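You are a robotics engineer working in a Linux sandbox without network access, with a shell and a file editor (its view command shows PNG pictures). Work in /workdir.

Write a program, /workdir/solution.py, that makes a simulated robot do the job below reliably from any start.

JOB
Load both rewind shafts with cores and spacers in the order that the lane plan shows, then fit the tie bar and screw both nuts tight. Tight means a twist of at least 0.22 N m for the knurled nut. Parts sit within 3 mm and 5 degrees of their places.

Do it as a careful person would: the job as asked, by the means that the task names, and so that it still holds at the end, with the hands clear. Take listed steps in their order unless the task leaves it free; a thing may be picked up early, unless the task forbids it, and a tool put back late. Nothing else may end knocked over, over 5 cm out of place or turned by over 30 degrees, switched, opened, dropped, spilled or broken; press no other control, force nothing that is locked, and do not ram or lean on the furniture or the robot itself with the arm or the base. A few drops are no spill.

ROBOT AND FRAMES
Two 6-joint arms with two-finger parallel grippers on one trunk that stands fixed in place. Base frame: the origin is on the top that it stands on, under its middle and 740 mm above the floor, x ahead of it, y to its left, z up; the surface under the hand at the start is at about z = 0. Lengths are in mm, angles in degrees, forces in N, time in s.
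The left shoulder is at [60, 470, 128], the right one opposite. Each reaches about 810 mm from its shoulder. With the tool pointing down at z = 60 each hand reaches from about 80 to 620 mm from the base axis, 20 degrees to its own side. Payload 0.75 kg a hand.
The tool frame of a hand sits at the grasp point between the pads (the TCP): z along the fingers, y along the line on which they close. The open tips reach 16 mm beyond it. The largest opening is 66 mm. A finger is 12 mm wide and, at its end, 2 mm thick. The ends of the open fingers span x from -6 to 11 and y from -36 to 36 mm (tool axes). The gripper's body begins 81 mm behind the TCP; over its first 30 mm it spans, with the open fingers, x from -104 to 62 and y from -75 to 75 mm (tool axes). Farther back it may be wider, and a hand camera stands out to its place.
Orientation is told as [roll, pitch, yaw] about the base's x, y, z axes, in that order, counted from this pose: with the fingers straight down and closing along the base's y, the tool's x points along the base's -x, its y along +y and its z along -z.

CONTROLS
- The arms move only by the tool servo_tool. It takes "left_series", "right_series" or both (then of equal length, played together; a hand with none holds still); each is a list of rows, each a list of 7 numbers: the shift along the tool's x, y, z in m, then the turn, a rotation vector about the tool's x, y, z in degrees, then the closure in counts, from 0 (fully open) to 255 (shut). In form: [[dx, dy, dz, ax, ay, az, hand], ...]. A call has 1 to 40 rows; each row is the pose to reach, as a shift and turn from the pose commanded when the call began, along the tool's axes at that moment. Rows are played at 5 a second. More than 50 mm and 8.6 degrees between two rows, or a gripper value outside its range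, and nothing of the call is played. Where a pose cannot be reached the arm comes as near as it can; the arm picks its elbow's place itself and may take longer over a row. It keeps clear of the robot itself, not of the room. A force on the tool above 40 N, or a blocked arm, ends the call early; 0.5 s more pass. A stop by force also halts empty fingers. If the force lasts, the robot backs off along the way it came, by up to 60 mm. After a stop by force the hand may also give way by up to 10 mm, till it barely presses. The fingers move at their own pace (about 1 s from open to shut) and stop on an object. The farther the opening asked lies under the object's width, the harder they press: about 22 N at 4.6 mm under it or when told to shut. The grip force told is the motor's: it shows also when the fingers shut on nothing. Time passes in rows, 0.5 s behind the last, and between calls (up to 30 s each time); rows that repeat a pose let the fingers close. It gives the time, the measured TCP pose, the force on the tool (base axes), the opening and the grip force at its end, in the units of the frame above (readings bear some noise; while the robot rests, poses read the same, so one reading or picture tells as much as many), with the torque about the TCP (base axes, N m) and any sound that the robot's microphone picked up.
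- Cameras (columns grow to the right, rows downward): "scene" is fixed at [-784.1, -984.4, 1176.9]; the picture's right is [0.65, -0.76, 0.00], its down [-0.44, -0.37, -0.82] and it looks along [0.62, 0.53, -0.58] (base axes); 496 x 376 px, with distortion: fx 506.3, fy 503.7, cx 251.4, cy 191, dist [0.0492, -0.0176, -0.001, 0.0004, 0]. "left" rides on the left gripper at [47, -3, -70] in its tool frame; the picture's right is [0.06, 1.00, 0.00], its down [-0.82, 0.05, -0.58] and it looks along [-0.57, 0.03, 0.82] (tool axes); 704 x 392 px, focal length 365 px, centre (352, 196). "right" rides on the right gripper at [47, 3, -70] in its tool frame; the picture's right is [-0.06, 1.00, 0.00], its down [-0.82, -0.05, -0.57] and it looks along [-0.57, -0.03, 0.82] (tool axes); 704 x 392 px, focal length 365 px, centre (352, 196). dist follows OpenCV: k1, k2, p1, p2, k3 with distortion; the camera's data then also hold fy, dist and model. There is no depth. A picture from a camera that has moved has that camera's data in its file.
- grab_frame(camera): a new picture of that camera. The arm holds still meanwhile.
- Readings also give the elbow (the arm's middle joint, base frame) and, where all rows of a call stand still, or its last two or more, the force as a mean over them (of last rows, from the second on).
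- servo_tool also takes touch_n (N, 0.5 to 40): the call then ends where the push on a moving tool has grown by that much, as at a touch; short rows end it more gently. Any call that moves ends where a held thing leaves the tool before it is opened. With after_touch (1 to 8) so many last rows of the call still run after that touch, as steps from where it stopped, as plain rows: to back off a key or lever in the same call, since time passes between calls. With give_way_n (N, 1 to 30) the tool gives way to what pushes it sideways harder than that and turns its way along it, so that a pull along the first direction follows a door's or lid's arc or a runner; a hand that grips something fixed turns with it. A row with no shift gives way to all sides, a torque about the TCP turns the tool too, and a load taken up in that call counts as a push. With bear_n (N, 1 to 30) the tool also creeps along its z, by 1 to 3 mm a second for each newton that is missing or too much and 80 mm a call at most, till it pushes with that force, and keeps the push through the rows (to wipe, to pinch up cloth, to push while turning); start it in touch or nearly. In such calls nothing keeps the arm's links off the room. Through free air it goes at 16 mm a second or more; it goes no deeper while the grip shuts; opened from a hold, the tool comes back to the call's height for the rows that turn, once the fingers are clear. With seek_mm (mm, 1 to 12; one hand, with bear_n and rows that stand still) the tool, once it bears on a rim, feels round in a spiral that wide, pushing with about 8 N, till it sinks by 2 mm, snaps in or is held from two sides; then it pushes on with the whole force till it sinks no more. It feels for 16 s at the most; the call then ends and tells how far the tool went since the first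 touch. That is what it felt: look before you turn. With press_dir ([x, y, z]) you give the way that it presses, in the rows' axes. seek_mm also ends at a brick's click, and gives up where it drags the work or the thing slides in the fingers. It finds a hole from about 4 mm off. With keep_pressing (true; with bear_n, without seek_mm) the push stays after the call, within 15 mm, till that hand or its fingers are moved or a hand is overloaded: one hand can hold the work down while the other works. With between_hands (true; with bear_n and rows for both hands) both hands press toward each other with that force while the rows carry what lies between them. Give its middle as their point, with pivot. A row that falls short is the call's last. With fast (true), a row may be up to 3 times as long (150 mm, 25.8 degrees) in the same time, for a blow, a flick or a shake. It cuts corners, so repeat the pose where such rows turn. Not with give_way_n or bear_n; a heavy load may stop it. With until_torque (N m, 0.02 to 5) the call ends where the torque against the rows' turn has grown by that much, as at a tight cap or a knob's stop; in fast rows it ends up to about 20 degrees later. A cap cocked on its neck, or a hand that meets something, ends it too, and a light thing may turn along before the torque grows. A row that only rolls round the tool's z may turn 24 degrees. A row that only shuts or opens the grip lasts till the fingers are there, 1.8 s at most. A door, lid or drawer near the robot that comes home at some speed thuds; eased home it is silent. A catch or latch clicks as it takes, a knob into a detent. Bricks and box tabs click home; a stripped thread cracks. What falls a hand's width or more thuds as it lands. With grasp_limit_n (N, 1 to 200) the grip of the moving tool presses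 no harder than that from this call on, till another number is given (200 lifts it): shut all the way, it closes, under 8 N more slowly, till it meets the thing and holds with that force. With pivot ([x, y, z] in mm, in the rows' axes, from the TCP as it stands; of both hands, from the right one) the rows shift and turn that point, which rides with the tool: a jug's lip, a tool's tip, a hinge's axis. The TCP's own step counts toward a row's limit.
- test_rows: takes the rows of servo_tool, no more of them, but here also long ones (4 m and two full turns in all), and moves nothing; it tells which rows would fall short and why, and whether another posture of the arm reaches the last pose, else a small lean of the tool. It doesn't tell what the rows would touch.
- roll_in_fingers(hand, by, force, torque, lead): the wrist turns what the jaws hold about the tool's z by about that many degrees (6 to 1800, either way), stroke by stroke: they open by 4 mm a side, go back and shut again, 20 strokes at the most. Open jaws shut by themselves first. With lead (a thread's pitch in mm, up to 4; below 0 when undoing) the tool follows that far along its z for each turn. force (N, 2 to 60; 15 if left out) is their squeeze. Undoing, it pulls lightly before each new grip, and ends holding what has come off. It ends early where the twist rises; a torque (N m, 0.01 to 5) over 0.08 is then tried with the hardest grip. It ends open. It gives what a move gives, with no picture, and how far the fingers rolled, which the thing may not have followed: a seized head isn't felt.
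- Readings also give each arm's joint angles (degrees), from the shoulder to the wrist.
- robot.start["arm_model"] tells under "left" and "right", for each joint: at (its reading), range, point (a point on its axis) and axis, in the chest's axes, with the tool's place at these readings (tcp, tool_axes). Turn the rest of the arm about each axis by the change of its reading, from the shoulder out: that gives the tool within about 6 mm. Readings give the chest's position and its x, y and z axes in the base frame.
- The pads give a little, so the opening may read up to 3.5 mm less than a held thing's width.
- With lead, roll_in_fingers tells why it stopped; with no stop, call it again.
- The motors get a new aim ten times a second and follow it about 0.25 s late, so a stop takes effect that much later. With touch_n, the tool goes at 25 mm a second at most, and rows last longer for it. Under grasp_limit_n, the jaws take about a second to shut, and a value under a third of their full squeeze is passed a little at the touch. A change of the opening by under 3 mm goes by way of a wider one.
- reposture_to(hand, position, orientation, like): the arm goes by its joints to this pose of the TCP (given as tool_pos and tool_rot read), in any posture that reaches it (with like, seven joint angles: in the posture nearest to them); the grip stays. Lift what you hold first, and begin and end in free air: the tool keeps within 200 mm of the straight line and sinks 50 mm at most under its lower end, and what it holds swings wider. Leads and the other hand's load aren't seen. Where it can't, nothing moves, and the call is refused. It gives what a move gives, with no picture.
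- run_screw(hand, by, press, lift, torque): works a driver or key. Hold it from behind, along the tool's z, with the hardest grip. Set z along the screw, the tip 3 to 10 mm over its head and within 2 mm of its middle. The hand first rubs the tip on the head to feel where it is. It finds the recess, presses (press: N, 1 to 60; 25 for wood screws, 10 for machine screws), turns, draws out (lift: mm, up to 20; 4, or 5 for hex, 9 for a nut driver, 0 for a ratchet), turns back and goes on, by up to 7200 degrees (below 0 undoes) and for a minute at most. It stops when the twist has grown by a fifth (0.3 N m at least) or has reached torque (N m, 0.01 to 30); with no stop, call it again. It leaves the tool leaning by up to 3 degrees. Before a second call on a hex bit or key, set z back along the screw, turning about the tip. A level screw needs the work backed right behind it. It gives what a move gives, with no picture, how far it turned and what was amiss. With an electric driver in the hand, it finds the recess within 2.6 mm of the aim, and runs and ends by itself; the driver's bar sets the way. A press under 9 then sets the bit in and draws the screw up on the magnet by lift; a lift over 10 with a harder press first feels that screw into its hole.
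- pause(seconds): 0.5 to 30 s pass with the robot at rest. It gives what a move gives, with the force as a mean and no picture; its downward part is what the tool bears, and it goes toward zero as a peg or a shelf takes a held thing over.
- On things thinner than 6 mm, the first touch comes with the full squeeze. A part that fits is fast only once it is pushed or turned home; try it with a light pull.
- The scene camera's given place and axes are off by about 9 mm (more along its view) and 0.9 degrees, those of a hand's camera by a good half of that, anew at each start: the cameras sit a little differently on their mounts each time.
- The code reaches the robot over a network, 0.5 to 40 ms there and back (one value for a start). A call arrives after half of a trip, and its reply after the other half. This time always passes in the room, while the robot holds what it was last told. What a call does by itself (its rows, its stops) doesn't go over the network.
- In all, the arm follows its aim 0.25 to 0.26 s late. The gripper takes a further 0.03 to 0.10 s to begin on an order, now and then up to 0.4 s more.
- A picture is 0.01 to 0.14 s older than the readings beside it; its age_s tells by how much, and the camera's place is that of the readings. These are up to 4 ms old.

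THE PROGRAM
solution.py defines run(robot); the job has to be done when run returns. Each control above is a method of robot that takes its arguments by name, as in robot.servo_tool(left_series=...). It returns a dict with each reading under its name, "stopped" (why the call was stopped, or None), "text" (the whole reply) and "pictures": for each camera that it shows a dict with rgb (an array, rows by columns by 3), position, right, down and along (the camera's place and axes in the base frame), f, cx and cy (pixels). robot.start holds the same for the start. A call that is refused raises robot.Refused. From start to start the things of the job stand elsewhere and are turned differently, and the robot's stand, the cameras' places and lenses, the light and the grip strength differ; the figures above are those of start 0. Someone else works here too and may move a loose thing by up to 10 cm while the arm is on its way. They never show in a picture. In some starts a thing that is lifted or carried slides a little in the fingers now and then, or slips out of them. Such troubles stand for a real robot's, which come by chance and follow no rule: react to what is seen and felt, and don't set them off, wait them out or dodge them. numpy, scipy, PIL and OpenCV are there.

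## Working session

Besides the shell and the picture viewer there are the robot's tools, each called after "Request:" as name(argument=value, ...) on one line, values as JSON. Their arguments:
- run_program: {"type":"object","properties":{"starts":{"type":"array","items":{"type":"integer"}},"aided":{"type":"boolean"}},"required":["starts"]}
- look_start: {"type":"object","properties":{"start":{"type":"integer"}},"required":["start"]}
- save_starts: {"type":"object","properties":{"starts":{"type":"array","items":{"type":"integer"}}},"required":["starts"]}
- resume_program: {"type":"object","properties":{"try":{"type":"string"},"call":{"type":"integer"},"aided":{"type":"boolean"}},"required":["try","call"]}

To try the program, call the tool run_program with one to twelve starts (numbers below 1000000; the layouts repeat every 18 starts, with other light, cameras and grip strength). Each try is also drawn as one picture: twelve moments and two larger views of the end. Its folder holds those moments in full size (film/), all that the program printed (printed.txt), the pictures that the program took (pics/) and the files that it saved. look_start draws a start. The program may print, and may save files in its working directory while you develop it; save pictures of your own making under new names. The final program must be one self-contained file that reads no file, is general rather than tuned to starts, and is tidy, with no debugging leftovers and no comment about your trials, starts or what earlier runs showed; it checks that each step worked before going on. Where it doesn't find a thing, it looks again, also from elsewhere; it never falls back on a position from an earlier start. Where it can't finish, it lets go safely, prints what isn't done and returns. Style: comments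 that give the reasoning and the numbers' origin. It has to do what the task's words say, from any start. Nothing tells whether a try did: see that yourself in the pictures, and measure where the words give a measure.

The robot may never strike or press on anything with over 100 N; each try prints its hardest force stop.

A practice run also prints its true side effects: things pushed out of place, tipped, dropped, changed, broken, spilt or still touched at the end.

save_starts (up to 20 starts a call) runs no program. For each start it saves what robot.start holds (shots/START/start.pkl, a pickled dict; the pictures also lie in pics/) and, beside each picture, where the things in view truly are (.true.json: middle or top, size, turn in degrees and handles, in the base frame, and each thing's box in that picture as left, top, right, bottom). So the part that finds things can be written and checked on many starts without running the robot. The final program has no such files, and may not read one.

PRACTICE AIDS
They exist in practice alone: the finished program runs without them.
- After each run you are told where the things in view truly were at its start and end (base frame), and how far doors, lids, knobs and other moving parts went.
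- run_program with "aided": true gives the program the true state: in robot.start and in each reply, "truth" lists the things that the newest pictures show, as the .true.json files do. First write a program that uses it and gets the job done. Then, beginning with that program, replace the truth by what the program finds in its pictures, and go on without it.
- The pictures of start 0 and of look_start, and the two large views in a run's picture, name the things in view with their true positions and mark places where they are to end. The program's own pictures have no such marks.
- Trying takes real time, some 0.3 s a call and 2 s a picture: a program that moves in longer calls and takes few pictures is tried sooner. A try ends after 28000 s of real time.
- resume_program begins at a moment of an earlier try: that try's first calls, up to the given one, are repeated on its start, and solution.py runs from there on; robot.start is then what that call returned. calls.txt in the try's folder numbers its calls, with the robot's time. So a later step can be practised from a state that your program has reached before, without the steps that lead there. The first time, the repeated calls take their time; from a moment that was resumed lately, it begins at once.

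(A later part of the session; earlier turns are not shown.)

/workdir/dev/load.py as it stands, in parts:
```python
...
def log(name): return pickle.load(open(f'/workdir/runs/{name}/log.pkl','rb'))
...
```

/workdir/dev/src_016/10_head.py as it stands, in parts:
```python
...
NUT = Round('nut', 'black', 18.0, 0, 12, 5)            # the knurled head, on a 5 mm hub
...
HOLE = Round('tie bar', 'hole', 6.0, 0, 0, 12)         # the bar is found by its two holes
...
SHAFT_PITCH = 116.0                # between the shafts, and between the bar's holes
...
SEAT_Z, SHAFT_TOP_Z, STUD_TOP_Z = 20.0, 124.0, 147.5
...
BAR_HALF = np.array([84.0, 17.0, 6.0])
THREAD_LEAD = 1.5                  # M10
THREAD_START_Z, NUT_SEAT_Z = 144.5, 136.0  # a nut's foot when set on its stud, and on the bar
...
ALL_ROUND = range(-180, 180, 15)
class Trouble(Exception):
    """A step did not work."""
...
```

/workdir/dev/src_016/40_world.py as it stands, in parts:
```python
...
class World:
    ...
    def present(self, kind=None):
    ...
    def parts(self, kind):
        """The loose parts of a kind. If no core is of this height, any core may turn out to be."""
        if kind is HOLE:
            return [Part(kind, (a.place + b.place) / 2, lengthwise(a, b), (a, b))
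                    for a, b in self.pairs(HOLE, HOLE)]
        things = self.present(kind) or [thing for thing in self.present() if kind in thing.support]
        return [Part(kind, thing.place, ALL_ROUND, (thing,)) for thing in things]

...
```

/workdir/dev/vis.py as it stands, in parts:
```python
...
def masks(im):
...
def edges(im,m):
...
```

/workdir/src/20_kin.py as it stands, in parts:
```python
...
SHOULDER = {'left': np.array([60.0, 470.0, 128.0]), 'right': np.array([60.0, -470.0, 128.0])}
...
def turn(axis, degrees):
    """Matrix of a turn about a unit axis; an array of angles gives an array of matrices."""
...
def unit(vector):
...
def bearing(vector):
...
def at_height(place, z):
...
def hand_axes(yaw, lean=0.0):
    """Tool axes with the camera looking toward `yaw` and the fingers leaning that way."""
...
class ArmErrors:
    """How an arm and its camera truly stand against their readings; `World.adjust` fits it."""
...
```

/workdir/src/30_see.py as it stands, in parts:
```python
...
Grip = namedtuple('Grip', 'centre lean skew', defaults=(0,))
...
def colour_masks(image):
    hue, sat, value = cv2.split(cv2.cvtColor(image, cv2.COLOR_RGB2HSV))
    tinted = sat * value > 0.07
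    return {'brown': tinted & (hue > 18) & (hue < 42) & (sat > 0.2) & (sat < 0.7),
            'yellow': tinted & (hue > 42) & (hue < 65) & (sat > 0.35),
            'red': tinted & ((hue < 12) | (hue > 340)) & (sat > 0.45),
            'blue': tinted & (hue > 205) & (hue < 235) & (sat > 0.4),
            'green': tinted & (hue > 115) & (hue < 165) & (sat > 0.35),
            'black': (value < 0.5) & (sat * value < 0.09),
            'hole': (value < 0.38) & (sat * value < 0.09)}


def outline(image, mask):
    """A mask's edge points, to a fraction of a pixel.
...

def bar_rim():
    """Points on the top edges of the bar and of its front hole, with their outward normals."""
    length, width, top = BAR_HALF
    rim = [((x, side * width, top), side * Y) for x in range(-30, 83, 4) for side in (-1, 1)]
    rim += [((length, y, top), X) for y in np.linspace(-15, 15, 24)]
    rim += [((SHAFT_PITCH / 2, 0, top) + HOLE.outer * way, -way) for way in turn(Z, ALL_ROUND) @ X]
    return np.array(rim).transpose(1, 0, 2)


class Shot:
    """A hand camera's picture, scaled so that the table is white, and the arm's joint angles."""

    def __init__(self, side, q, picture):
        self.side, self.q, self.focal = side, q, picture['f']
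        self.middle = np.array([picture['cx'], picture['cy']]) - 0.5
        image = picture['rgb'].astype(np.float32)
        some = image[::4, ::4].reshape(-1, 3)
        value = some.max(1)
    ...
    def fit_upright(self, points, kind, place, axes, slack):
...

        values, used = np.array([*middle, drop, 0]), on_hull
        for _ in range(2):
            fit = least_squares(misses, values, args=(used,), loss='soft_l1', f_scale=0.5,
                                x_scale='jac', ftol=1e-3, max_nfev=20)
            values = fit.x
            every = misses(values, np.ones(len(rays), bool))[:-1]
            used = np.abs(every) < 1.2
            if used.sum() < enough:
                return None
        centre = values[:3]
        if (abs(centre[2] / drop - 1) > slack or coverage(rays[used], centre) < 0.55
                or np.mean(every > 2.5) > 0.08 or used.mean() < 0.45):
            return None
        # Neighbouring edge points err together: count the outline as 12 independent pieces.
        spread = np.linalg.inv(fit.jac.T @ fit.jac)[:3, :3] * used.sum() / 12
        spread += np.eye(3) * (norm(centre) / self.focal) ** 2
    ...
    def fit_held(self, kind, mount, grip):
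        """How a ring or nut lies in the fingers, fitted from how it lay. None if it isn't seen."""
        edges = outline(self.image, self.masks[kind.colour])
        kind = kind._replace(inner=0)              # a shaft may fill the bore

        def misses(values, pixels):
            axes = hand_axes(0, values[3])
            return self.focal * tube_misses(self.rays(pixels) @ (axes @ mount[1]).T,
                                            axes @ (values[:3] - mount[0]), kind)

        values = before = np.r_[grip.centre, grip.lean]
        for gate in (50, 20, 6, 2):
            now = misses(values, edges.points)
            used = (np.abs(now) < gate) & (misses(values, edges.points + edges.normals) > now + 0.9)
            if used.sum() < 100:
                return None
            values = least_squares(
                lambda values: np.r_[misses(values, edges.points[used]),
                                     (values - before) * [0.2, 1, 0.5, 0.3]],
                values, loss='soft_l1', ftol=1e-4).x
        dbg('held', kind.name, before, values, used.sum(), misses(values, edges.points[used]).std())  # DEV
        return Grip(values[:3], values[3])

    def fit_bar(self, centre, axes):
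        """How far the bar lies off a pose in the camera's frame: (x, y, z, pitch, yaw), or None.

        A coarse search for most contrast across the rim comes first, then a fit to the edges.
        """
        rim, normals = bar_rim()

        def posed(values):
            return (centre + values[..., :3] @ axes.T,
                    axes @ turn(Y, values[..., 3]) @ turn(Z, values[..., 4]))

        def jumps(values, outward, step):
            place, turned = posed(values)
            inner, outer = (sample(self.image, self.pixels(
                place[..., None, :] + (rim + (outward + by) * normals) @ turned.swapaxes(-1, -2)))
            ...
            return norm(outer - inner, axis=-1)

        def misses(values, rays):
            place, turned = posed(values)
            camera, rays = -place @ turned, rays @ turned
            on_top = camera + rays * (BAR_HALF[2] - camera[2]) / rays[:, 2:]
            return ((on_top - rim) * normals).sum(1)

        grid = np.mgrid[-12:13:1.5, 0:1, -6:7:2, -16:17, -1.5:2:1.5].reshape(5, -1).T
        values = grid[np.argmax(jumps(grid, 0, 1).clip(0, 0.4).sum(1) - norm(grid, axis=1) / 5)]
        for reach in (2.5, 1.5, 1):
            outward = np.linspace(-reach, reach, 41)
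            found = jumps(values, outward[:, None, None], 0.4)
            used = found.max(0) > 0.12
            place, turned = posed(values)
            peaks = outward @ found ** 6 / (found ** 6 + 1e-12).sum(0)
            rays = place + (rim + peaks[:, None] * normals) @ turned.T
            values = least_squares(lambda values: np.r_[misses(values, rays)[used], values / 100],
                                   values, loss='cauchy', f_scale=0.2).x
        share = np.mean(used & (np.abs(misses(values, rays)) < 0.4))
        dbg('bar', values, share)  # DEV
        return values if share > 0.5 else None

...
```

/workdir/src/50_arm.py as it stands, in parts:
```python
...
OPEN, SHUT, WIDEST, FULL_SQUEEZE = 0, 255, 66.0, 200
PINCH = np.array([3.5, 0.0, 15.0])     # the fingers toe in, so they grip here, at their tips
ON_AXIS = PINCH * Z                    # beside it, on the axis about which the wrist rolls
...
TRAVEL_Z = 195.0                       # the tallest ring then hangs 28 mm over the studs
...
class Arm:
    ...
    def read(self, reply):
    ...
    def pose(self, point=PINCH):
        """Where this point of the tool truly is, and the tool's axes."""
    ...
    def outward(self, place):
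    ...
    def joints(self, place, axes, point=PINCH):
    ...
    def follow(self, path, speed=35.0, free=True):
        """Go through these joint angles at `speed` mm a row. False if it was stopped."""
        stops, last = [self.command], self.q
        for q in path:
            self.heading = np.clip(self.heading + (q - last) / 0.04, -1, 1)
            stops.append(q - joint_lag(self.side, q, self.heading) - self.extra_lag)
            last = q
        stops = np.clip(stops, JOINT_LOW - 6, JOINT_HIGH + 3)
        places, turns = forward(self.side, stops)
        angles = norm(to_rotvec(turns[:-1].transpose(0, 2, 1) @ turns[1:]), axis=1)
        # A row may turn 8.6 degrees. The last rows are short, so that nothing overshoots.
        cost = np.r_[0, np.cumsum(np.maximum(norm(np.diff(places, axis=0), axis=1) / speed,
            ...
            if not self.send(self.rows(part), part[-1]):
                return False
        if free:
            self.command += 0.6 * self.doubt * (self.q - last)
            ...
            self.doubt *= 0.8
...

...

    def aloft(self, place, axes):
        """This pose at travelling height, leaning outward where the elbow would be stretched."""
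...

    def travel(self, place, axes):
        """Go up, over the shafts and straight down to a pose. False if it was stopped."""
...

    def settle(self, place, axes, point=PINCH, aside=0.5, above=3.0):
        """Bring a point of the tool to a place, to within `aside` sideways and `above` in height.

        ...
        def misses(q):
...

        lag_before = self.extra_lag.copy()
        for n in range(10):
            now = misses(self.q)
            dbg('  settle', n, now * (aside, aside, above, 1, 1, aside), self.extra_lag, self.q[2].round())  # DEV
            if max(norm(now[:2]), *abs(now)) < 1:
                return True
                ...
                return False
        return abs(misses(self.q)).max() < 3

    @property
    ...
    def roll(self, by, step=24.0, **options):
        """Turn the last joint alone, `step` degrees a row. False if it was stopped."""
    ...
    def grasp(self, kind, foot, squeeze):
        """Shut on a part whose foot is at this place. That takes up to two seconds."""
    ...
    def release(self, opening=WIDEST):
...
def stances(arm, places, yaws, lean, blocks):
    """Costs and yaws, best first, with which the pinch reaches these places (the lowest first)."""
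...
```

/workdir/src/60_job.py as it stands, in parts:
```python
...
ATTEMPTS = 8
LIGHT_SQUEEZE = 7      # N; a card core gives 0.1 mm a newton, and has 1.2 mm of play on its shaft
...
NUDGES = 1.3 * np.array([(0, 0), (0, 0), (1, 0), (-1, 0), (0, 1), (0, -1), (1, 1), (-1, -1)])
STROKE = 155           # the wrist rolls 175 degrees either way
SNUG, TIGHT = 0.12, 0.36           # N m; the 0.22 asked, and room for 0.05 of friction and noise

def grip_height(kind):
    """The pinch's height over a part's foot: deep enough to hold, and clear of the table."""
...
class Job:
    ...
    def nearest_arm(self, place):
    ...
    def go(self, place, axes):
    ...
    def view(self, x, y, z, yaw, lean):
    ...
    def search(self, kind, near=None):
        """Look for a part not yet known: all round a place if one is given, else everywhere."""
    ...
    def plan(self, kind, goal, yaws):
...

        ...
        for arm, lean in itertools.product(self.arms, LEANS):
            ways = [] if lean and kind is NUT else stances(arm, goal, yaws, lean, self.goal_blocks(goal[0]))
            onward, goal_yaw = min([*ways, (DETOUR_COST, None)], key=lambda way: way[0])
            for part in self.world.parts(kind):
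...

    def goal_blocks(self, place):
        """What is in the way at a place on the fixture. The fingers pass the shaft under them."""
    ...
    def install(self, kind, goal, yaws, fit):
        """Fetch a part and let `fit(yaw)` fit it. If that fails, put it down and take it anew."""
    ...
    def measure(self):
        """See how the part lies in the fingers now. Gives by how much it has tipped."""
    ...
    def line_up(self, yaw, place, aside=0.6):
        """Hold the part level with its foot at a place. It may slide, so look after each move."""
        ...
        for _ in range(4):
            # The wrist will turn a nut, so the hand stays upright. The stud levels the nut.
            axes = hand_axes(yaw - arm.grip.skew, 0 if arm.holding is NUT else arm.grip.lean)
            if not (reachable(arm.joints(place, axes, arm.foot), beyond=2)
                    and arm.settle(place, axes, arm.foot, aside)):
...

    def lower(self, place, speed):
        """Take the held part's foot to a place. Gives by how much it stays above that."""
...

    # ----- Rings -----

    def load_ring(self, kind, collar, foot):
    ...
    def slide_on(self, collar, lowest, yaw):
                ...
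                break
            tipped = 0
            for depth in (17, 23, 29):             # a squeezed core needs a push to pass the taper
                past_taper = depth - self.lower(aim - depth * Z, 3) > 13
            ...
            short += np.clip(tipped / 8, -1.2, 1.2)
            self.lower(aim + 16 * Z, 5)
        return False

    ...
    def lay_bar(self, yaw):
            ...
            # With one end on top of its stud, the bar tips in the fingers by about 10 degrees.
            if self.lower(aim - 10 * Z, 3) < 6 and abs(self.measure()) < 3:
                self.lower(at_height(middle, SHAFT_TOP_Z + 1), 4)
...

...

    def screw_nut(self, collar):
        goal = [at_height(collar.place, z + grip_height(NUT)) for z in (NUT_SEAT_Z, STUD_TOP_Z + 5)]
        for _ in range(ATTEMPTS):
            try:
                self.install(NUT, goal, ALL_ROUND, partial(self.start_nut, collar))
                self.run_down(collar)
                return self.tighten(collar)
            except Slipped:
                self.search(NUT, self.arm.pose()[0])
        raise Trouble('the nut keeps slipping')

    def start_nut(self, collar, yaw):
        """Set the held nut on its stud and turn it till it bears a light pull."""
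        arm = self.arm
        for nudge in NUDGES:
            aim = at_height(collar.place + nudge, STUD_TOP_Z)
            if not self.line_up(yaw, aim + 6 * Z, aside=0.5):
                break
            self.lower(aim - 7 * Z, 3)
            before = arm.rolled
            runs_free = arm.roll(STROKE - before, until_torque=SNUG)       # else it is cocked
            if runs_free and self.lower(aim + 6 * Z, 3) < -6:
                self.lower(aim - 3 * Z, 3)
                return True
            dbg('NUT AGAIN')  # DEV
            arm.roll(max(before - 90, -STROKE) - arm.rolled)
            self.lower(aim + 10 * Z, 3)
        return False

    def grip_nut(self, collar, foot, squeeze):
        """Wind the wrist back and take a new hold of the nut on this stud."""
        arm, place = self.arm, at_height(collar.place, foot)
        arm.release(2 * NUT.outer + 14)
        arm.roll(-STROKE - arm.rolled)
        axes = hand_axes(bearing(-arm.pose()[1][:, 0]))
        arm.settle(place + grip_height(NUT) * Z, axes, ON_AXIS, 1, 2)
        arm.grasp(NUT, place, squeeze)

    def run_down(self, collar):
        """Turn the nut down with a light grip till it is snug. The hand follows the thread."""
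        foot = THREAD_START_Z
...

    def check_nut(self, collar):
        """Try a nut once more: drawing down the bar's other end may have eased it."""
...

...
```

View /workdir/pics/out.png

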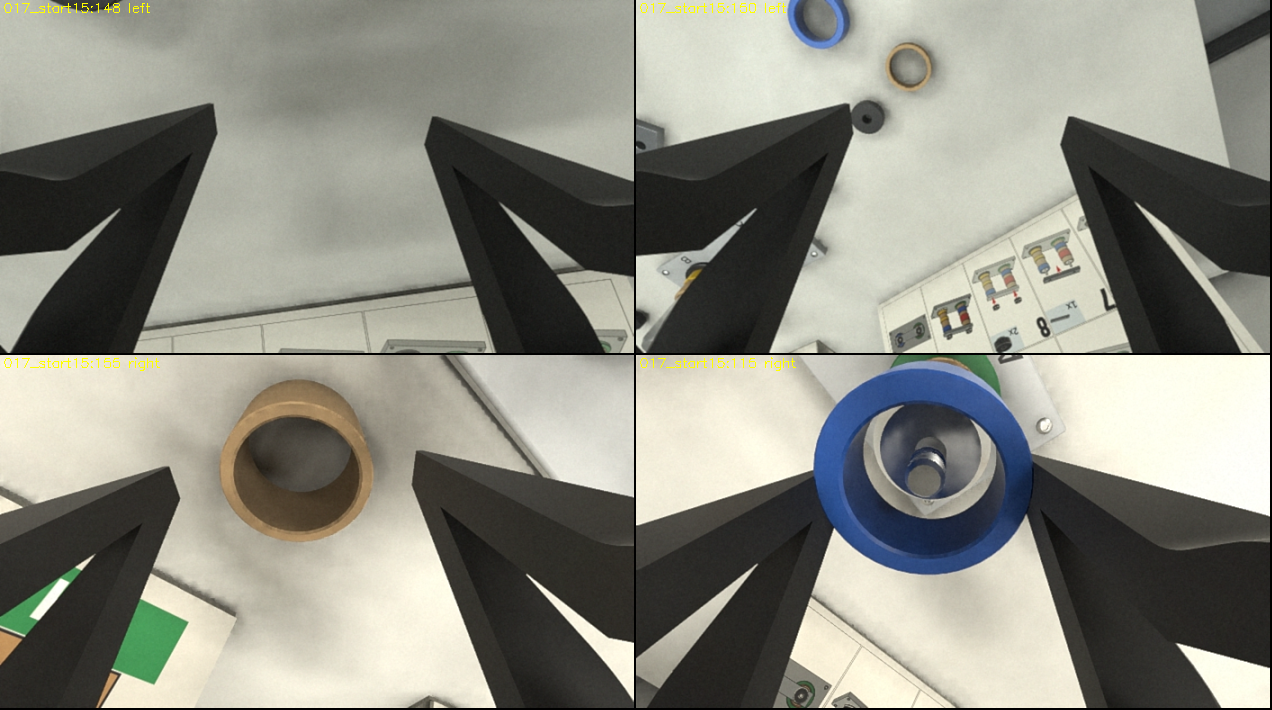

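```bash
cd /workdir && cat > dev/t7.py <<'EOF'
exec(open('/workdir/dev/load.py').read())
single=[]
for f in sorted(glob.glob('/workdir/runs/017_*/state0.pkl')):
    S=pickle.load(open(f,'rb')); out=[]
    for place,there,ss in S['things']:
        sup=np.zeros(3)
        for side,q,fits in ss:
            for k,v in fits.items():
                if k<3: sup[k]+=v[2]
        if sup.any():
            out.append(sup/sup.max())
            for side,q,fits in ss: single.append(fits.get(sup.argmax(),[0,0,0])[2]/max(v[2] for v in fits.values()))
    print(*out)
print(np.sort(single)[:60], len(single))
EOF
python3 dev/t7.py
```

```text
[0.18 0.56 1.  ] [1.   0.38 0.17] [1.   0.43 0.06] [0.39 1.   0.61] [0.23 1.   0.15]
[0.04 0.27 1.  ] [1.   0.91 0.22] [0.7 1.  0.4] [1.   0.32 0.  ] [0.49 1.   0.22]
[1.   0.59 0.07] [0.57 1.   0.36] [1.   0.29 0.  ] [0.35 1.   0.4 ] [0.05 0.21 1.  ]
[1.   0.76 0.46] [0.8  1.   0.42] [0.46 1.   0.05] [0.05 0.19 1.  ] [1.   0.14 0.  ]
[0.31 1.   0.19] [0.   0.06 1.  ] [1.   0.3  0.04] [1.   0.18 0.07] [0.51 1.   0.07]
[0.22 0.68 1.  ] [1.   0.65 0.22] [0.62 1.   0.28] [0.31 1.   0.24] [1.   0.38 0.11]
[0.   0.   0.   0.   0.67 0.86 0.89 0.95 0.97 0.98 0.99 0.99 1.   1.   1.   1.   1.   1.   1.   1.   1.   1.   1.   1.   1.   1.   1.   1.   1.   1.   1.   1.   1.   1.   1.   1.   1.   1.   1.
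 1.   1.   1.   1.   1.   1.   1.   1.   1.   1.   1.   1.   1.   1.   1.   1.   1.   1.   1.   1.   1.  ] 278
```

```bash
cd /workdir && python3 - <<'EOF'
p='src/30_see.py'; s=open(p).read()
a=s.index('def bar_rim'); b=s.index('class Shot')
s=s[:a]+'''def rim_of(kind):
    """Points on the edges of a nut or the bar that show from behind, and their outward normals."""
    if kind is NUT:                                # the far edge of its top, the near one below
        ways = turn(Z, np.r_[-50:51:2, 130:231:2]) @ X
        return ways * NUT.outer + np.sign(ways[:, :1]) * NUT.height / 2 * Z, ways
    length, width, top = BAR_HALF
    rim = [((x, side * width, top), side * Y) for x in range(-30, 83, 4) for side in (-1, 1)]
    rim += [((length, y, top), X) for y in np.linspace(-15, 15, 24)]
    rim += [((SHAFT_PITCH / 2, 0, top) + HOLE.outer * way, -way) for way in turn(Z, ALL_ROUND) @ X]
    return np.array(rim).transpose(1, 0, 2)


'''+s[b:]
s=s.replace('''    def fit_bar(self, centre, axes):
        """How far the bar lies off a pose in the camera's frame: (x, y, z, pitch, yaw), or None.

        A coarse search for most contrast across the rim comes first, then a fit to the edges.
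        """
        rim, normals = bar_rim()
''','''    def fit_rim(self, kind, centre, axes):
        """How far a part lies off a pose in the camera's frame: (x, y, z, pitch, yaw), or None.

        The nuts and the bar have no colour to go by. So a coarse search for most contrast across
        the rim comes first, then a fit to the edges.
        """
        rim, normals = rim_of(kind)
''')
s=s.replace("values / 100],","values * PRIOR],").replace("        grid = np.mgrid[-12","        PRIOR = np.array([0.05, 0.05, 0.05, 0.08, 0.08])\n        grid = np.mgrid[-12")
s=s.replace("dbg('bar', values, share)","dbg('rim', kind.name, values, share)")
open(p,'w').write(s)
EOF
cat > dev/t8.py <<'EOF'
exec(open('/workdir/dev/load.py').read())
import re,time
def dbg(*a): 
    global last; last=a
for name in sys.argv[1:]:
    L=log(name); S=pickle.load(open(f'/workdir/runs/{name}/state11.pkl','rb'))
    E={k: ArmErrors(k,*m,v) for k,(m,v) in S['err'].items()}
    lines=[l for l in open(f'/workdir/runs/{name}/out.txt') if 'settle' not in l]; n=0
    for b in lines:
        if 'gripped' in b: g=None
        if 'held nut' in b and n<14:
            i=int(b[1:].split()[0]); n+=1
            before,after=[np.array(x.split(),float) for x in re.findall(r'\[([^\]]*)\]',b)[1:3]]
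            g=g or Grip(before[:3],before[3])
            side,p=list(L[i][2]['pictures'].items())[0]; s=Shot(side,None,p); camera,view=E[side].mount
            axes=hand_axes(0,g.lean).T; t=time.time()
            off=s.fit_rim(NUT,(g.centre-camera)@view,view.T@axes); off=last[2]
            print(name,i,np.r_[g.centre,g.lean],'mask',after,'rim',np.r_[g.centre+axes@off[:3],g.lean+off[3],off[4]],round(last[3],2),round(time.time()-t,2))
EOF
python3 dev/t8.py 017_start2 017_start3 017_start12 017_start13
```

```text
017_start2 316 [-0.19 -0.   11.04 -0.15] mask [ 0.22  0.07 10.57  1.37] rim [  5.97   0.12   6.39 -10.62   0.63] 0.55 0.26
017_start2 319 [-0.19 -0.   11.04 -0.15] mask [ 0.37  0.09 10.38  1.32] rim [  6.33   0.11   6.09 -11.56  -0.04] 0.54 0.21
017_start2 407 [-2.52  0.   10.43 15.15] mask [-3.15 -0.21  9.25 15.63] rim [ 2.37  0.58  6.63  1.27 -1.77] 0.92 0.22
017_start2 409 [-2.52  0.   10.43 15.15] mask [-3.36 -0.17  9.64 15.2 ] rim [ 3.32  0.64  5.31  2.82 -2.98] 0.98 0.19
017_start2 422 [-0.81 -0.   10.58  0.07] mask [-0.22 -0.06  9.87  1.22] rim [ -4.91   0.09  18.84 -28.91  -0.93] 0.19 0.19
017_start2 424 [-0.81 -0.   10.58  0.07] mask [ 16.77   1.98  -6.33 -24.61] rim [-0.63 -0.02 10.74 -0.42 -0.01] 0.5 0.15
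017_start2 430 [-0.81 -0.   10.58  0.07] mask [ 22.59   2.46 -10.67 -23.75] rim [17.64  1.59 -6.96  0.06 -0.  ] 0.5 0.16
017_start2 446 [-0.19 -0.   11.05  0.08] mask [ 0.24  0.   10.33  1.68] rim [  6.49   0.63   5.52 -12.15  -0.7 ] 0.53 0.16
017_start2 448 [-0.19 -0.   11.05  0.08] mask [  9.05   1.28   2.82 -28.2 ] rim [ 0.13 -0.03 10.8   0.06 -0.01] 0.5 0.21
017_start2 459 [-0.19 -0.   11.05  0.08] mask [ 17.02   1.62  -3.34 -26.41] rim [  8.14   0.19   6.95 -14.96 -12.6 ] 0.8 0.22
017_start3 336 [ 0.09 -0.   11.55 -0.17] mask [ 0.51  0.08 10.63  1.56] rim [ 2.29  0.11 10.53 -7.76 -0.94] 0.75 0.26
017_start3 345 [ 0.09 -0.   11.55 -0.17] mask [ 0.61  0.1  10.61  0.94] rim [ 2.94  0.22  8.97 -4.86  0.27] 0.58 0.17
017_start3 423 [-0.56 -0.   11.25  7.84] mask [-0.56  0.02 10.24  8.74] rim [-1.    0.1  11.23  7.04 -0.  ] 0.5 0.22
017_start3 425 [-0.56 -0.   11.25  7.84] mask [-0.6  -0.01 10.4   8.23] rim [ 5.19  0.41  6.07 -2.98 -0.67] 0.58 0.22
017_start3 441 [ 0.09  0.   11.15 -0.15] mask [-0.15 -0.07 10.43  0.62] rim [ -5.24   0.34  23.49 -11.79 -35.12] 0.65 0.23
017_start3 446 [ 0.09  0.   11.15 -0.15] mask [ 17.26   0.57  -9.04 -45.64] rim [  4.97   0.06   6.15 -13.32   0.09] 0.6 0.22
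017_start3 476 [-0.51 -0.   12.23  0.36] mask [-0.13 -0.08 11.84  1.04] rim [ -5.73   0.44  26.26 -12.08 -38.  ] 0.66 0.22
017_start3 479 [-0.51 -0.   12.23  0.36] mask [ 17.49   0.58  -8.31 -44.86] rim [  2.74  -0.23  11.63 -16.01   1.9 ] 0.66 0.23
017_start3 485 [-0.51 -0.   12.23  0.36] mask [ 19.42   0.04  -7.6  -81.99] rim [-0.51  0.   12.23  0.36  0.  ] 0.0 0.21
017_start3 501 [-0.81  0.    9.79  0.02] mask [-0.38 -0.11  9.57  1.6 ] rim [ 3.08  0.06  6.83 -5.95 -1.21] 0.55 0.22
017_start3 509 [-0.81  0.    9.79  0.02] mask [ 17.08   0.63  -8.72 -22.  ] rim [  1.73   0.18  10.03  -8.85 -15.52] 0.61 0.22
017_start3 520 [-0.81  0.    9.79  0.02] mask [ 22.51   0.67 -18.37 -23.56] rim [10.81  0.3  -7.67  0.44  0.02] 0.5 0.22
017_start3 526 [-0.81  0.    9.79  0.02] mask [ 10.7    0.32  -7.17 -22.34] rim [ 4.65  0.19 -3.13  1.38  0.01] 0.5 0.21
017_start3 544 [-0.89 -0.   11.39 -0.02] mask [-0.81 -0.09 11.54  1.29] rim [ -5.02   0.44  23.59 -11.94 -39.35] 0.62 0.24
017_start12 326 [-1.55 -0.    9.32 -0.66] mask [-0.8  -0.04  8.41  0.84] rim [ 2.62  0.28  6.   -7.01 -8.48] 0.56 0.2
017_start12 330 [-1.55 -0.    9.32 -0.66] mask [ 13.01   1.43  -4.42 -26.83] rim [ -5.59  -0.72  22.2  -52.69 -47.88] 0.25 0.23
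017_start12 356 [-1.55 -0.    9.32 -0.66] mask [ 23.87  11.2  -33.34  36.3 ] rim [ 38.14  10.19 -46.16  30.43  -5.92] 0.45 0.2
017_start12 362 [-1.55 -0.    9.32 -0.66] mask [  5.36  10.96 -12.26  32.47] rim [ 15.51   3.36 -14.23 -52.9    0.11] 0.4 0.21
017_start12 379 [-1.14 -0.   11.24 -0.18] mask [-0.59 -0.06 10.64  1.5 ] rim [  1.22  -0.15  12.07 -10.75  10.07] 0.59 0.22
017_start12 383 [-1.14 -0.   11.24 -0.18] mask [ 12.59   1.33  -2.04 -26.53] rim [ -2.11   0.66  14.42 -21.67 -14.69] 0.19 0.21
017_start12 399 [-1.14 -0.   11.24 -0.18] mask [-8.78 -0.42  4.47  0.73] rim [  0.49   0.45  -1.7  -16.23  -1.24] 0.66 0.19
017_start12 419 [ 0.42 -0.   12.02 -0.08] mask [ 0.69 -0.05 11.38  1.3 ] rim [  5.11   0.17   8.87 -14.6   -0.13] 0.59 0.2
017_start12 423 [ 0.42 -0.   12.02 -0.08] mask [ 13.86   1.39  -1.87 -25.53] rim [  3.     0.27  10.61  -7.54 -13.35] 0.57 0.19
017_start12 439 [ 0.42 -0.   12.02 -0.08] mask [ 9.13  0.85 -1.93 34.97] rim [ 34.9    2.81 -30.5   21.89   5.89] 0.47 0.19
017_start12 446 [ 0.42 -0.   12.02 -0.08] mask [13.15  1.39 -5.28 29.94] rim [ 33.4    1.96 -27.98  21.55  25.27] 0.48 0.22
017_start12 457 [ 0.42 -0.   12.02 -0.08] mask [ 16.18   1.76 -10.36  30.93] rim [ 30.14   1.57 -22.06  17.2   29.2 ] 0.52 0.21
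017_start12 527 [-0.1   0.   12.2  -0.36] mask [-0.05 -0.02 11.43  1.45] rim [  5.04   0.3    8.1  -15.55  -0.25] 0.59 0.21
017_start12 534 [-0.1   0.   12.2  -0.36] mask [ 11.02   1.24   0.79 -26.76] rim [ -1.08  -0.15  17.77 -10.51  -1.74] 0.63 0.21
017_start13 298 [-0.63 -0.    9.5   0.11] mask [-0.46 -0.1   8.42  1.82] rim [ 2.78  0.12  6.22 -8.65 -8.85] 0.71 0.19
017_start13 300 [-0.63 -0.    9.5   0.11] mask [-0.08 -0.11  8.17  0.55] rim [ -8.73  -0.57  27.94 -14.93 -23.61] 0.62 0.21
017_start13 301 [-0.63 -0.    9.5   0.11] mask [-0.08 -0.1   8.16  0.58] rim [  4.32   0.31   5.21 -13.12  -0.75] 0.64 0.2
017_start13 319 [ 0.89  0.   12.61 -0.6 ] mask [ 0.66  0.05 11.76  1.74] rim [ 3.59 -0.37  9.68 -6.81 12.95] 0.6 0.19
017_start13 322 [ 0.89  0.   12.61 -0.6 ] mask [ 0.74  0.06 11.76  1.27] rim [ 4.05 -0.46  9.37 -8.5  12.16] 0.66 0.2
017_start13 394 [  1.39   0.    12.41 -16.34] mask [  0.88  -0.03  11.29 -19.3 ] rim [  0.82  -0.05  11.49 -17.67   2.75] 1.0 0.18
017_start13 396 [  1.39   0.    12.41 -16.34] mask [  1.07  -0.03  11.08 -18.42] rim [  0.76  -0.    11.48 -16.88   0.94] 1.0 0.19
017_start13 410 [-0.37  0.   10.26 -0.2 ] mask [-0.56 -0.05  9.67  1.51] rim [ 2.45  0.25  7.69 -8.74 -3.87] 0.7 0.2
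017_start13 424 [-0.37  0.   10.26 -0.2 ] mask [-0.59 -0.02  9.72  1.49] rim [ 2.61  0.26  7.53 -9.58 -6.73] 0.73 0.2
017_start13 426 [-0.37  0.   10.26 -0.2 ] mask [-0.51 -0.02  9.67  1.09] rim [ 2.88  0.32  7.06 -8.39 -0.4 ] 0.61 0.18
017_start13 439 [-0.96  0.    9.66 -0.42] mask [-1.05  0.05  9.38  0.85] rim [ 2.19  0.38  7.04 -8.45 -5.55] 0.68 0.2
017_start13 446 [-0.96  0.    9.66 -0.42] mask [-0.61  0.16  8.9   0.48] rim [ 1.33  0.37  7.74 -4.52  0.32] 0.52 0.2
```

```bash
cd /workdir && python3 - <<'EOF'
import re
old=open('dev/src_016/30_see.py').read()
old=old.replace('''        edges = outline(self.image, self.masks[kind.colour])
''','''        edges = outline(self.image, self.masks['deep black' if kind is NUT else kind.colour])
        kind = kind._replace(inner=0)              # a shaft may fill the bore
''').replace('''(sat * value < 0.09)}''','''(sat * value < 0.09),
            'deep black': value < THR}''')
open('src/30_see.py','w').write(old)
s=open('dev/t8.py').read()
s=s[:s.index("            side,p=")]+'''            side,p=list(L[i][2]['pictures'].items())[0]; out=[]
            for THR in (0.27,0.33):
                s=Shot(side,None,p); r=s.fit_held(NUT,E[side].mount,g); out+=[np.r_[r.centre-g.centre,r.lean-g.lean],last[-2],round(last[-1],2)] if r else [None]
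            print(name[4:],i,*out)
'''
open('dev/t8.py','w').write(s)
EOF
python3 dev/t8.py 017_start2 017_start3 017_start12 017_start13
```

```text
start2 316 [ 14.36   0.15 -12.71 -27.38] 132 0.74 [ 0.23  0.12 -0.22  1.25] 186 0.2
start2 319 [-2.71  0.11  1.97  5.85] 149 0.29 [-2.4   0.13  1.73  5.35] 152 0.29
start2 407 [-0.7  -0.18 -1.05  0.29] 246 0.27 [-0.65 -0.21 -1.15  0.42] 250 0.29
start2 409 [-0.85 -0.18 -0.79  0.  ] 237 0.28 [-0.81 -0.19 -0.84  0.08] 237 0.28
start2 422 [ 1.46  0.03 -1.35 -0.77] 133 0.15 [ 0.73 -0.05 -0.81  0.74] 148 0.28
start2 424 [ 16.67   2.08 -16.01 -27.81] 120 0.82 [ 16.72   2.06 -16.06 -27.84] 123 0.87
start2 430 [-0.76 -0.12 -0.75 21.  ] 234 0.31 [-0.75 -0.12 -0.77 21.04] 237 0.32
start2 446 [ 1.1   0.08 -1.17 -0.23] 135 0.18 [ 0.57  0.03 -0.77  0.89] 164 0.27
start2 448 [ 16.28   2.17 -15.98 -27.9 ] 119 0.83 [ 16.29   2.17 -15.99 -27.78] 120 0.83
start2 459 [  7.95   0.15  -3.85 -19.59] 180 0.74 [  8.03   0.2   -3.94 -19.63] 176 0.63
start3 336 [-2.06 -0.05  0.96  6.27] 190 0.41 [-2.08 -0.06  0.99  6.27] 193 0.43
start3 345 [-1.61  0.    0.61  5.54] 188 0.42 [-1.71 -0.03  0.71  5.59] 190 0.42
start3 423 [ 0.07  0.07 -0.89 -0.12] 179 0.18 [ 0.01  0.04 -1.02  0.92] 245 0.45
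start3 425 [-0.08  0.01 -0.61 -0.69] 178 0.22 [-0.12 -0.02 -0.69 -0.  ] 260 0.43
start3 441 [-3.8  -0.15  2.17  7.46] 147 0.42 [-0.04 -0.05 -0.86  0.16] 139 0.15
start3 446 [ 13.42   0.32 -14.96 -24.58] 130 0.83 [ 14.45   0.25 -16.43 -11.84] 133 1.07
start3 476 [-3.73 -0.15  2.99  8.44] 148 0.52 [-3.21 -0.1   2.56  7.58] 154 0.49
start3 479 [ 13.82   0.38 -14.65 -25.41] 134 0.92 [ 15.04   0.32 -16.37 -12.22] 128 0.97
start3 485 None [-0.62 -0.02 -0.61 34.26] 220 0.74
start3 501 [-4.   -0.15  3.4   9.1 ] 146 0.46 [-3.6  -0.16  3.07  8.55] 150 0.52
start3 509 [ 14.6    0.35 -14.66 -24.83] 129 0.76 [ 15.75   0.28 -16.29 -11.88] 135 1.0
start3 520 [-4.   -0.08 -4.54 17.83] 149 0.23 [-4.02 -0.07 -4.49 17.75] 148 0.21
start3 526 [-3.75 -0.08 -5.68 12.51] 231 0.25 [-3.72 -0.1  -5.73 12.62] 260 0.27
start3 544 [-4.28 -0.18  3.69  9.37] 155 0.6 [-4.   -0.16  3.48  8.83] 154 0.6
start12 326 [ 0.72 -0.01 -0.86  1.29] 178 0.26 [ 0.75 -0.03 -0.91  1.43] 206 0.33
start12 330 [ 0.75 -0.04 -0.89  1.34] 192 0.33 [ 0.75 -0.04 -0.88  1.31] 189 0.32
start12 356 None None
start12 362 None None
start12 379 [ 0.52 -0.02 -0.51  1.19] 168 0.25 [ 0.51 -0.03 -0.53  1.45] 204 0.34
start12 383 [ 0.53 -0.06 -0.55  1.46] 197 0.34 [ 0.51 -0.06 -0.52  1.43] 197 0.32
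start12 399 None None
start12 419 [ 0.15 -0.02 -0.48  1.05] 162 0.21 [ 0.14 -0.02 -0.49  1.21] 186 0.26
start12 423 [ 0.15 -0.02 -0.48  1.13] 186 0.25 [ 0.15 -0.03 -0.5   1.29] 202 0.26
start12 439 None None
start12 446 None None
start12 457 None None
start12 527 [ 0.04  0.03 -0.61  0.75] 162 0.23 [ 0.04  0.02 -0.65  1.09] 189 0.28
start12 534 [ 0.07  0.02 -0.65  0.95] 178 0.28 [ 0.08  0.02 -0.66  0.96] 181 0.27
start13 298 [-3.67 -0.3   2.27  8.17] 148 0.46 [-3.36 -0.28  1.96  7.46] 151 0.43
start13 300 None [ 0.12 -0.1  -0.9   1.21] 157 0.19
start13 301 None [ 0.08 -0.1  -0.9   1.4 ] 154 0.21
start13 319 [-4.03  0.43  2.36  8.44] 163 0.5 [-3.84  0.39  2.25  7.93] 163 0.54
start13 322 [ 11.03  -1.68 -12.03 -24.55] 124 0.7 [ 12.22  -1.56 -13.66 -11.55] 124 0.92
start13 394 [-0.6  -0.03 -1.04 -2.94] 268 0.54 [-0.58 -0.04 -1.05 -3.12] 293 0.54
start13 396 [-0.63  0.03 -1.08 -3.01] 199 0.68 [-0.61  0.   -1.02 -3.21] 252 0.61
start13 410 [ 12.09   1.11 -13.17 -25.45] 123 0.76 [-0.27  0.01 -0.45  1.5 ] 154 0.22
start13 424 [-4.95 -0.24  3.26 10.79] 120 0.52 [-4.84 -0.31  3.46  9.31] 161 0.54
start13 426 None [-0.44 -0.03 -0.16  1.1 ] 154 0.25
start13 439 [ 12.06   1.14 -12.6  -25.53] 126 0.77 [ 12.07   1.17 -12.63 -25.55] 127 0.76
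start13 446 [ 12.91   1.33 -13.64 -25.73] 117 0.77 [ 0.67  0.2  -0.96 -0.02] 138 0.15
```

```bash
cd /workdir && python3 - <<'EOF'
def sub(p,*pairs):
    s=open(p).read()
    for a,b in pairs:
        assert s.count(a)==1,(p,a,s.count(a))
        s=s.replace(a,b)
    open(p,'w').write(s)
open('dev/sub.py','w').write('''def sub(p,*pairs):
    p='/workdir/src/'+p; s=open(p).read()
    for a,b in pairs:
        assert s.count(a)==1,(p,a,s.count(a))
        s=s.replace(a,b)
    open(p,'w').write(s)
def between(p,a,b,new):
    p='/workdir/src/'+p; s=open(p).read(); i=s.index(a); j=s.index(b,i)
    open(p,'w').write(s[:i]+new+s[j:])
''')
exec(open('dev/sub.py').read())
sub('30_see.py',("self.masks['deep black' if kind is NUT else kind.colour])\n","self.masks[kind.colour])\n        enough = 200 if kind is NUT else 100       # against the dark bar, a nut shows too little\n"),
 ("""(sat * value < 0.09),
            'deep black': value < THR}""","(sat * value < 0.09)}"),
 ("            if used.sum() < 100:","            if used.sum() < enough:"))
sub('40_world.py',("If no core is of this height, any core may turn out to be.","If no core seems of this height, those that nearly do."),
 ("[thing for thing in self.present() if kind in thing.support]","[thing for thing in self.present()\n                                        if thing.support[kind] > 0.7 * thing.support[thing.kind]]"))
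between('50_arm.py','    def aloft(','    def travel(','''    def eased(self, place, axes, point=PINCH, elbow=28):
        """These axes, leaning outward as far as it takes to keep the elbow's angle at a place."""
        across = unit(np.cross(place - SHOULDER[self.side], Z))
        for _ in range(80):
            if self.joints(place, axes, point)[2] < elbow:
                axes = turn(across, 0.5) @ axes
        return axes

    def aloft(self, place, axes):
        """This pose at travelling height."""
        place = at_height(place, max(place[2], TRAVEL_Z))
        return place, self.eased(place, axes, elbow=35)

''')
sub('50_arm.py',("        for n in range(10):","        for n in range(14):"),
 ("*abs(now)) < 1:","*abs(now)) < max(1, n / 4):      # ask less of joints that stick"),
 ("        return abs(misses(self.q)).max() < 3\n","        return False\n"))
sub('60_job.py',
 ("            ways = [] if lean and kind is NUT else stances(arm, goal, yaws, lean, self.goal_blocks(goal[0]))\n",
  """            if kind is NUT:                        # the wrist will turn it, so no lean will do
                ways = [(0, arm.outward(goal[0]))] * (lean == 0 and arm is self.nearest_arm(goal[0]))
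            else:
                ways = stances(arm, goal, yaws, lean, self.goal_blocks(goal[0]))
"""),
 ("""            # The wrist will turn a nut, so the hand stays upright. The stud levels the nut.
            axes = hand_axes(yaw - arm.grip.skew, 0 if arm.holding is NUT else arm.grip.lean)
""","""            axes = hand_axes(yaw - arm.grip.skew, arm.grip.lean)
            if arm.holding is NUT and place[2] > SHAFT_TOP_Z:      # the stud will level it
                axes = arm.eased(place, hand_axes(yaw), arm.foot)
"""),
 ("    # ----- Rings -----\n",'''    def ease_on(self, place, most):
        """Push the held part down to a place. False if it sticks, or tips by over `most` degrees."""
        tipped = 0
        for beyond in (4, 10):                     # the soft arm pushes with about 2 N a mm
            there = self.lower(place - beyond * Z, 3) < beyond
            tipped += self.measure()
            dbg('TIPPED' if abs(tipped) > most else 'tipped', tipped)  # DEV
            if there or abs(tipped) > most:
                break
        return there and abs(tipped) <= most

    # ----- Rings -----
'''),
 ("""            if self.lower(aim - 10 * Z, 3) < 6 and abs(self.measure()) < 3:""","""            if self.ease_on(aim - 6 * Z, 3):"""),
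 ("SNUG, TIGHT = 0.12, 0.36           # N m; the 0.22 asked, and room for 0.05 of friction and noise",
  "# N m as read. The 0.22 asked are sure from ENOUGH on: friction and noise add 0.05 each.\nSNUG, ENOUGH, TIGHT = 0.12, 0.32, 0.4"))
between('60_job.py',"            tipped = 0\n            for depth in","            self.lower(aim + 16",'''            level = self.arm.grip
            if self.ease_on(aim - 13 * Z, 5):
                self.lower(at_height(aim, lowest), 8)
                self.arm.release()
                return True
            short += np.clip((self.arm.grip.lean - level.lean) / 8, -1.2, 1.2)
''')
between('60_job.py','    def screw_nut(','    def check_nut(','''    def screw_nut(self, collar):
        goal = [at_height(collar.place, STUD_TOP_Z)]
        for _ in range(ATTEMPTS):
            with suppress(Slipped):                # it may well have slipped onto its stud
                self.install(NUT, goal, None, partial(self.start_nut, collar))
            last_held = self.arm.pose()[0]
            if norm(last_held[:2] - collar.place) < 30 and self.run_down(collar):
                return self.tighten(collar)
            self.search(NUT, last_held)
        raise Trouble('the nut keeps slipping')

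    def start_nut(self, collar, yaw):
        """Set the held nut on its stud, turn it till it bears a light pull, and let go."""
        arm = self.arm
        for nudge in NUDGES:
            aim = at_height(collar.place + nudge, STUD_TOP_Z)
            if not self.line_up(yaw, aim + 6 * Z):
                break
            self.lower(aim - 7 * Z, 3)
            before, rest = arm.rolled, at_height(aim, arm.pose(arm.foot)[0][2])
            runs_free = arm.roll(STROKE - before, until_torque=SNUG)       # else it is cocked
            if runs_free and self.lower(rest + 9 * Z, 3) < -6:
                self.lower(rest, 3)
                arm.release(NUT_OPENING)
                return True
            dbg('NUT AGAIN')  # DEV
            arm.roll(before - 90 - arm.rolled)
            self.lower(rest + 13 * Z, 3)
        return False

    def grip_nut(self, collar, foot, squeeze):
        """Wind the open hand back and take hold of the nut on this stud."""
        arm, place = self.arm, at_height(collar.place, foot + grip_height(NUT))
        arm.roll(-STROKE - arm.rolled)
        axes = arm.eased(place, hand_axes(bearing(-arm.pose()[1][:, 0])), ON_AXIS)
        arm.settle(place, axes, ON_AXIS, 1, 2)
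        arm.grasp(NUT, at_height(place, foot), squeeze)

    def run_down(self, collar):
        """Turn the nut down with a light grip till it is snug. False if the stud bears none."""
        arm, foot = self.arm, THREAD_START_Z
        for _ in range(14):
            with suppress(Slipped):
                self.grip_nut(collar, max(foot, NUT_SEAT_Z), LIGHT_SQUEEZE + 1)
                before = arm.rolled
                runs_free = arm.roll(STROKE - before, until_torque=SNUG)
                foot -= (arm.rolled - before) / 360 * THREAD_LEAD
                dbg('stroke', foot, self.arm.twist, [(t['centre'], t['tilt']) for t in self.arm.reply.get('truth', []) if 'nut' in t['name']])  # DEV
                arm.release(NUT_OPENING)
                if not runs_free and foot < NUT_SEAT_Z + 1.5:
                    return True
            if foot == THREAD_START_Z:
                return False
        raise Trouble('the nut does not come down on the tie bar')

    def tighten(self, collar):
        """Turn on in small steps, reading the twist, and stop before the fingers slip off."""
        arm = self.arm
        for _ in range(4):
            with suppress(Slipped):
                self.grip_nut(collar, NUT_SEAT_Z, FULL_SQUEEZE)
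                gap, twists = arm.gap, [0, 0]
                while np.mean(twists[-2:]) < TIGHT and arm.gap > gap - 1.5 and arm.rolled < 0:
                    arm.roll(2.5)
                    twists.append(arm.twist)
                dbg('TIGHT', np.array(twists), arm.rolled + STROKE, arm.gap - gap)  # DEV
                arm.release(NUT_OPENING)
                if np.convolve(twists, (0.5, 0.5)).max() > ENOUGH:
                    return
        raise Trouble('the nut does not get tight')

''')
sub('60_job.py',("STROKE = 155 ","NUT_OPENING = 2 * NUT.outer + 14\nSTROKE = 155 "))
EOF
dev/build.sh dev
```

```text
1485 solution.py
```

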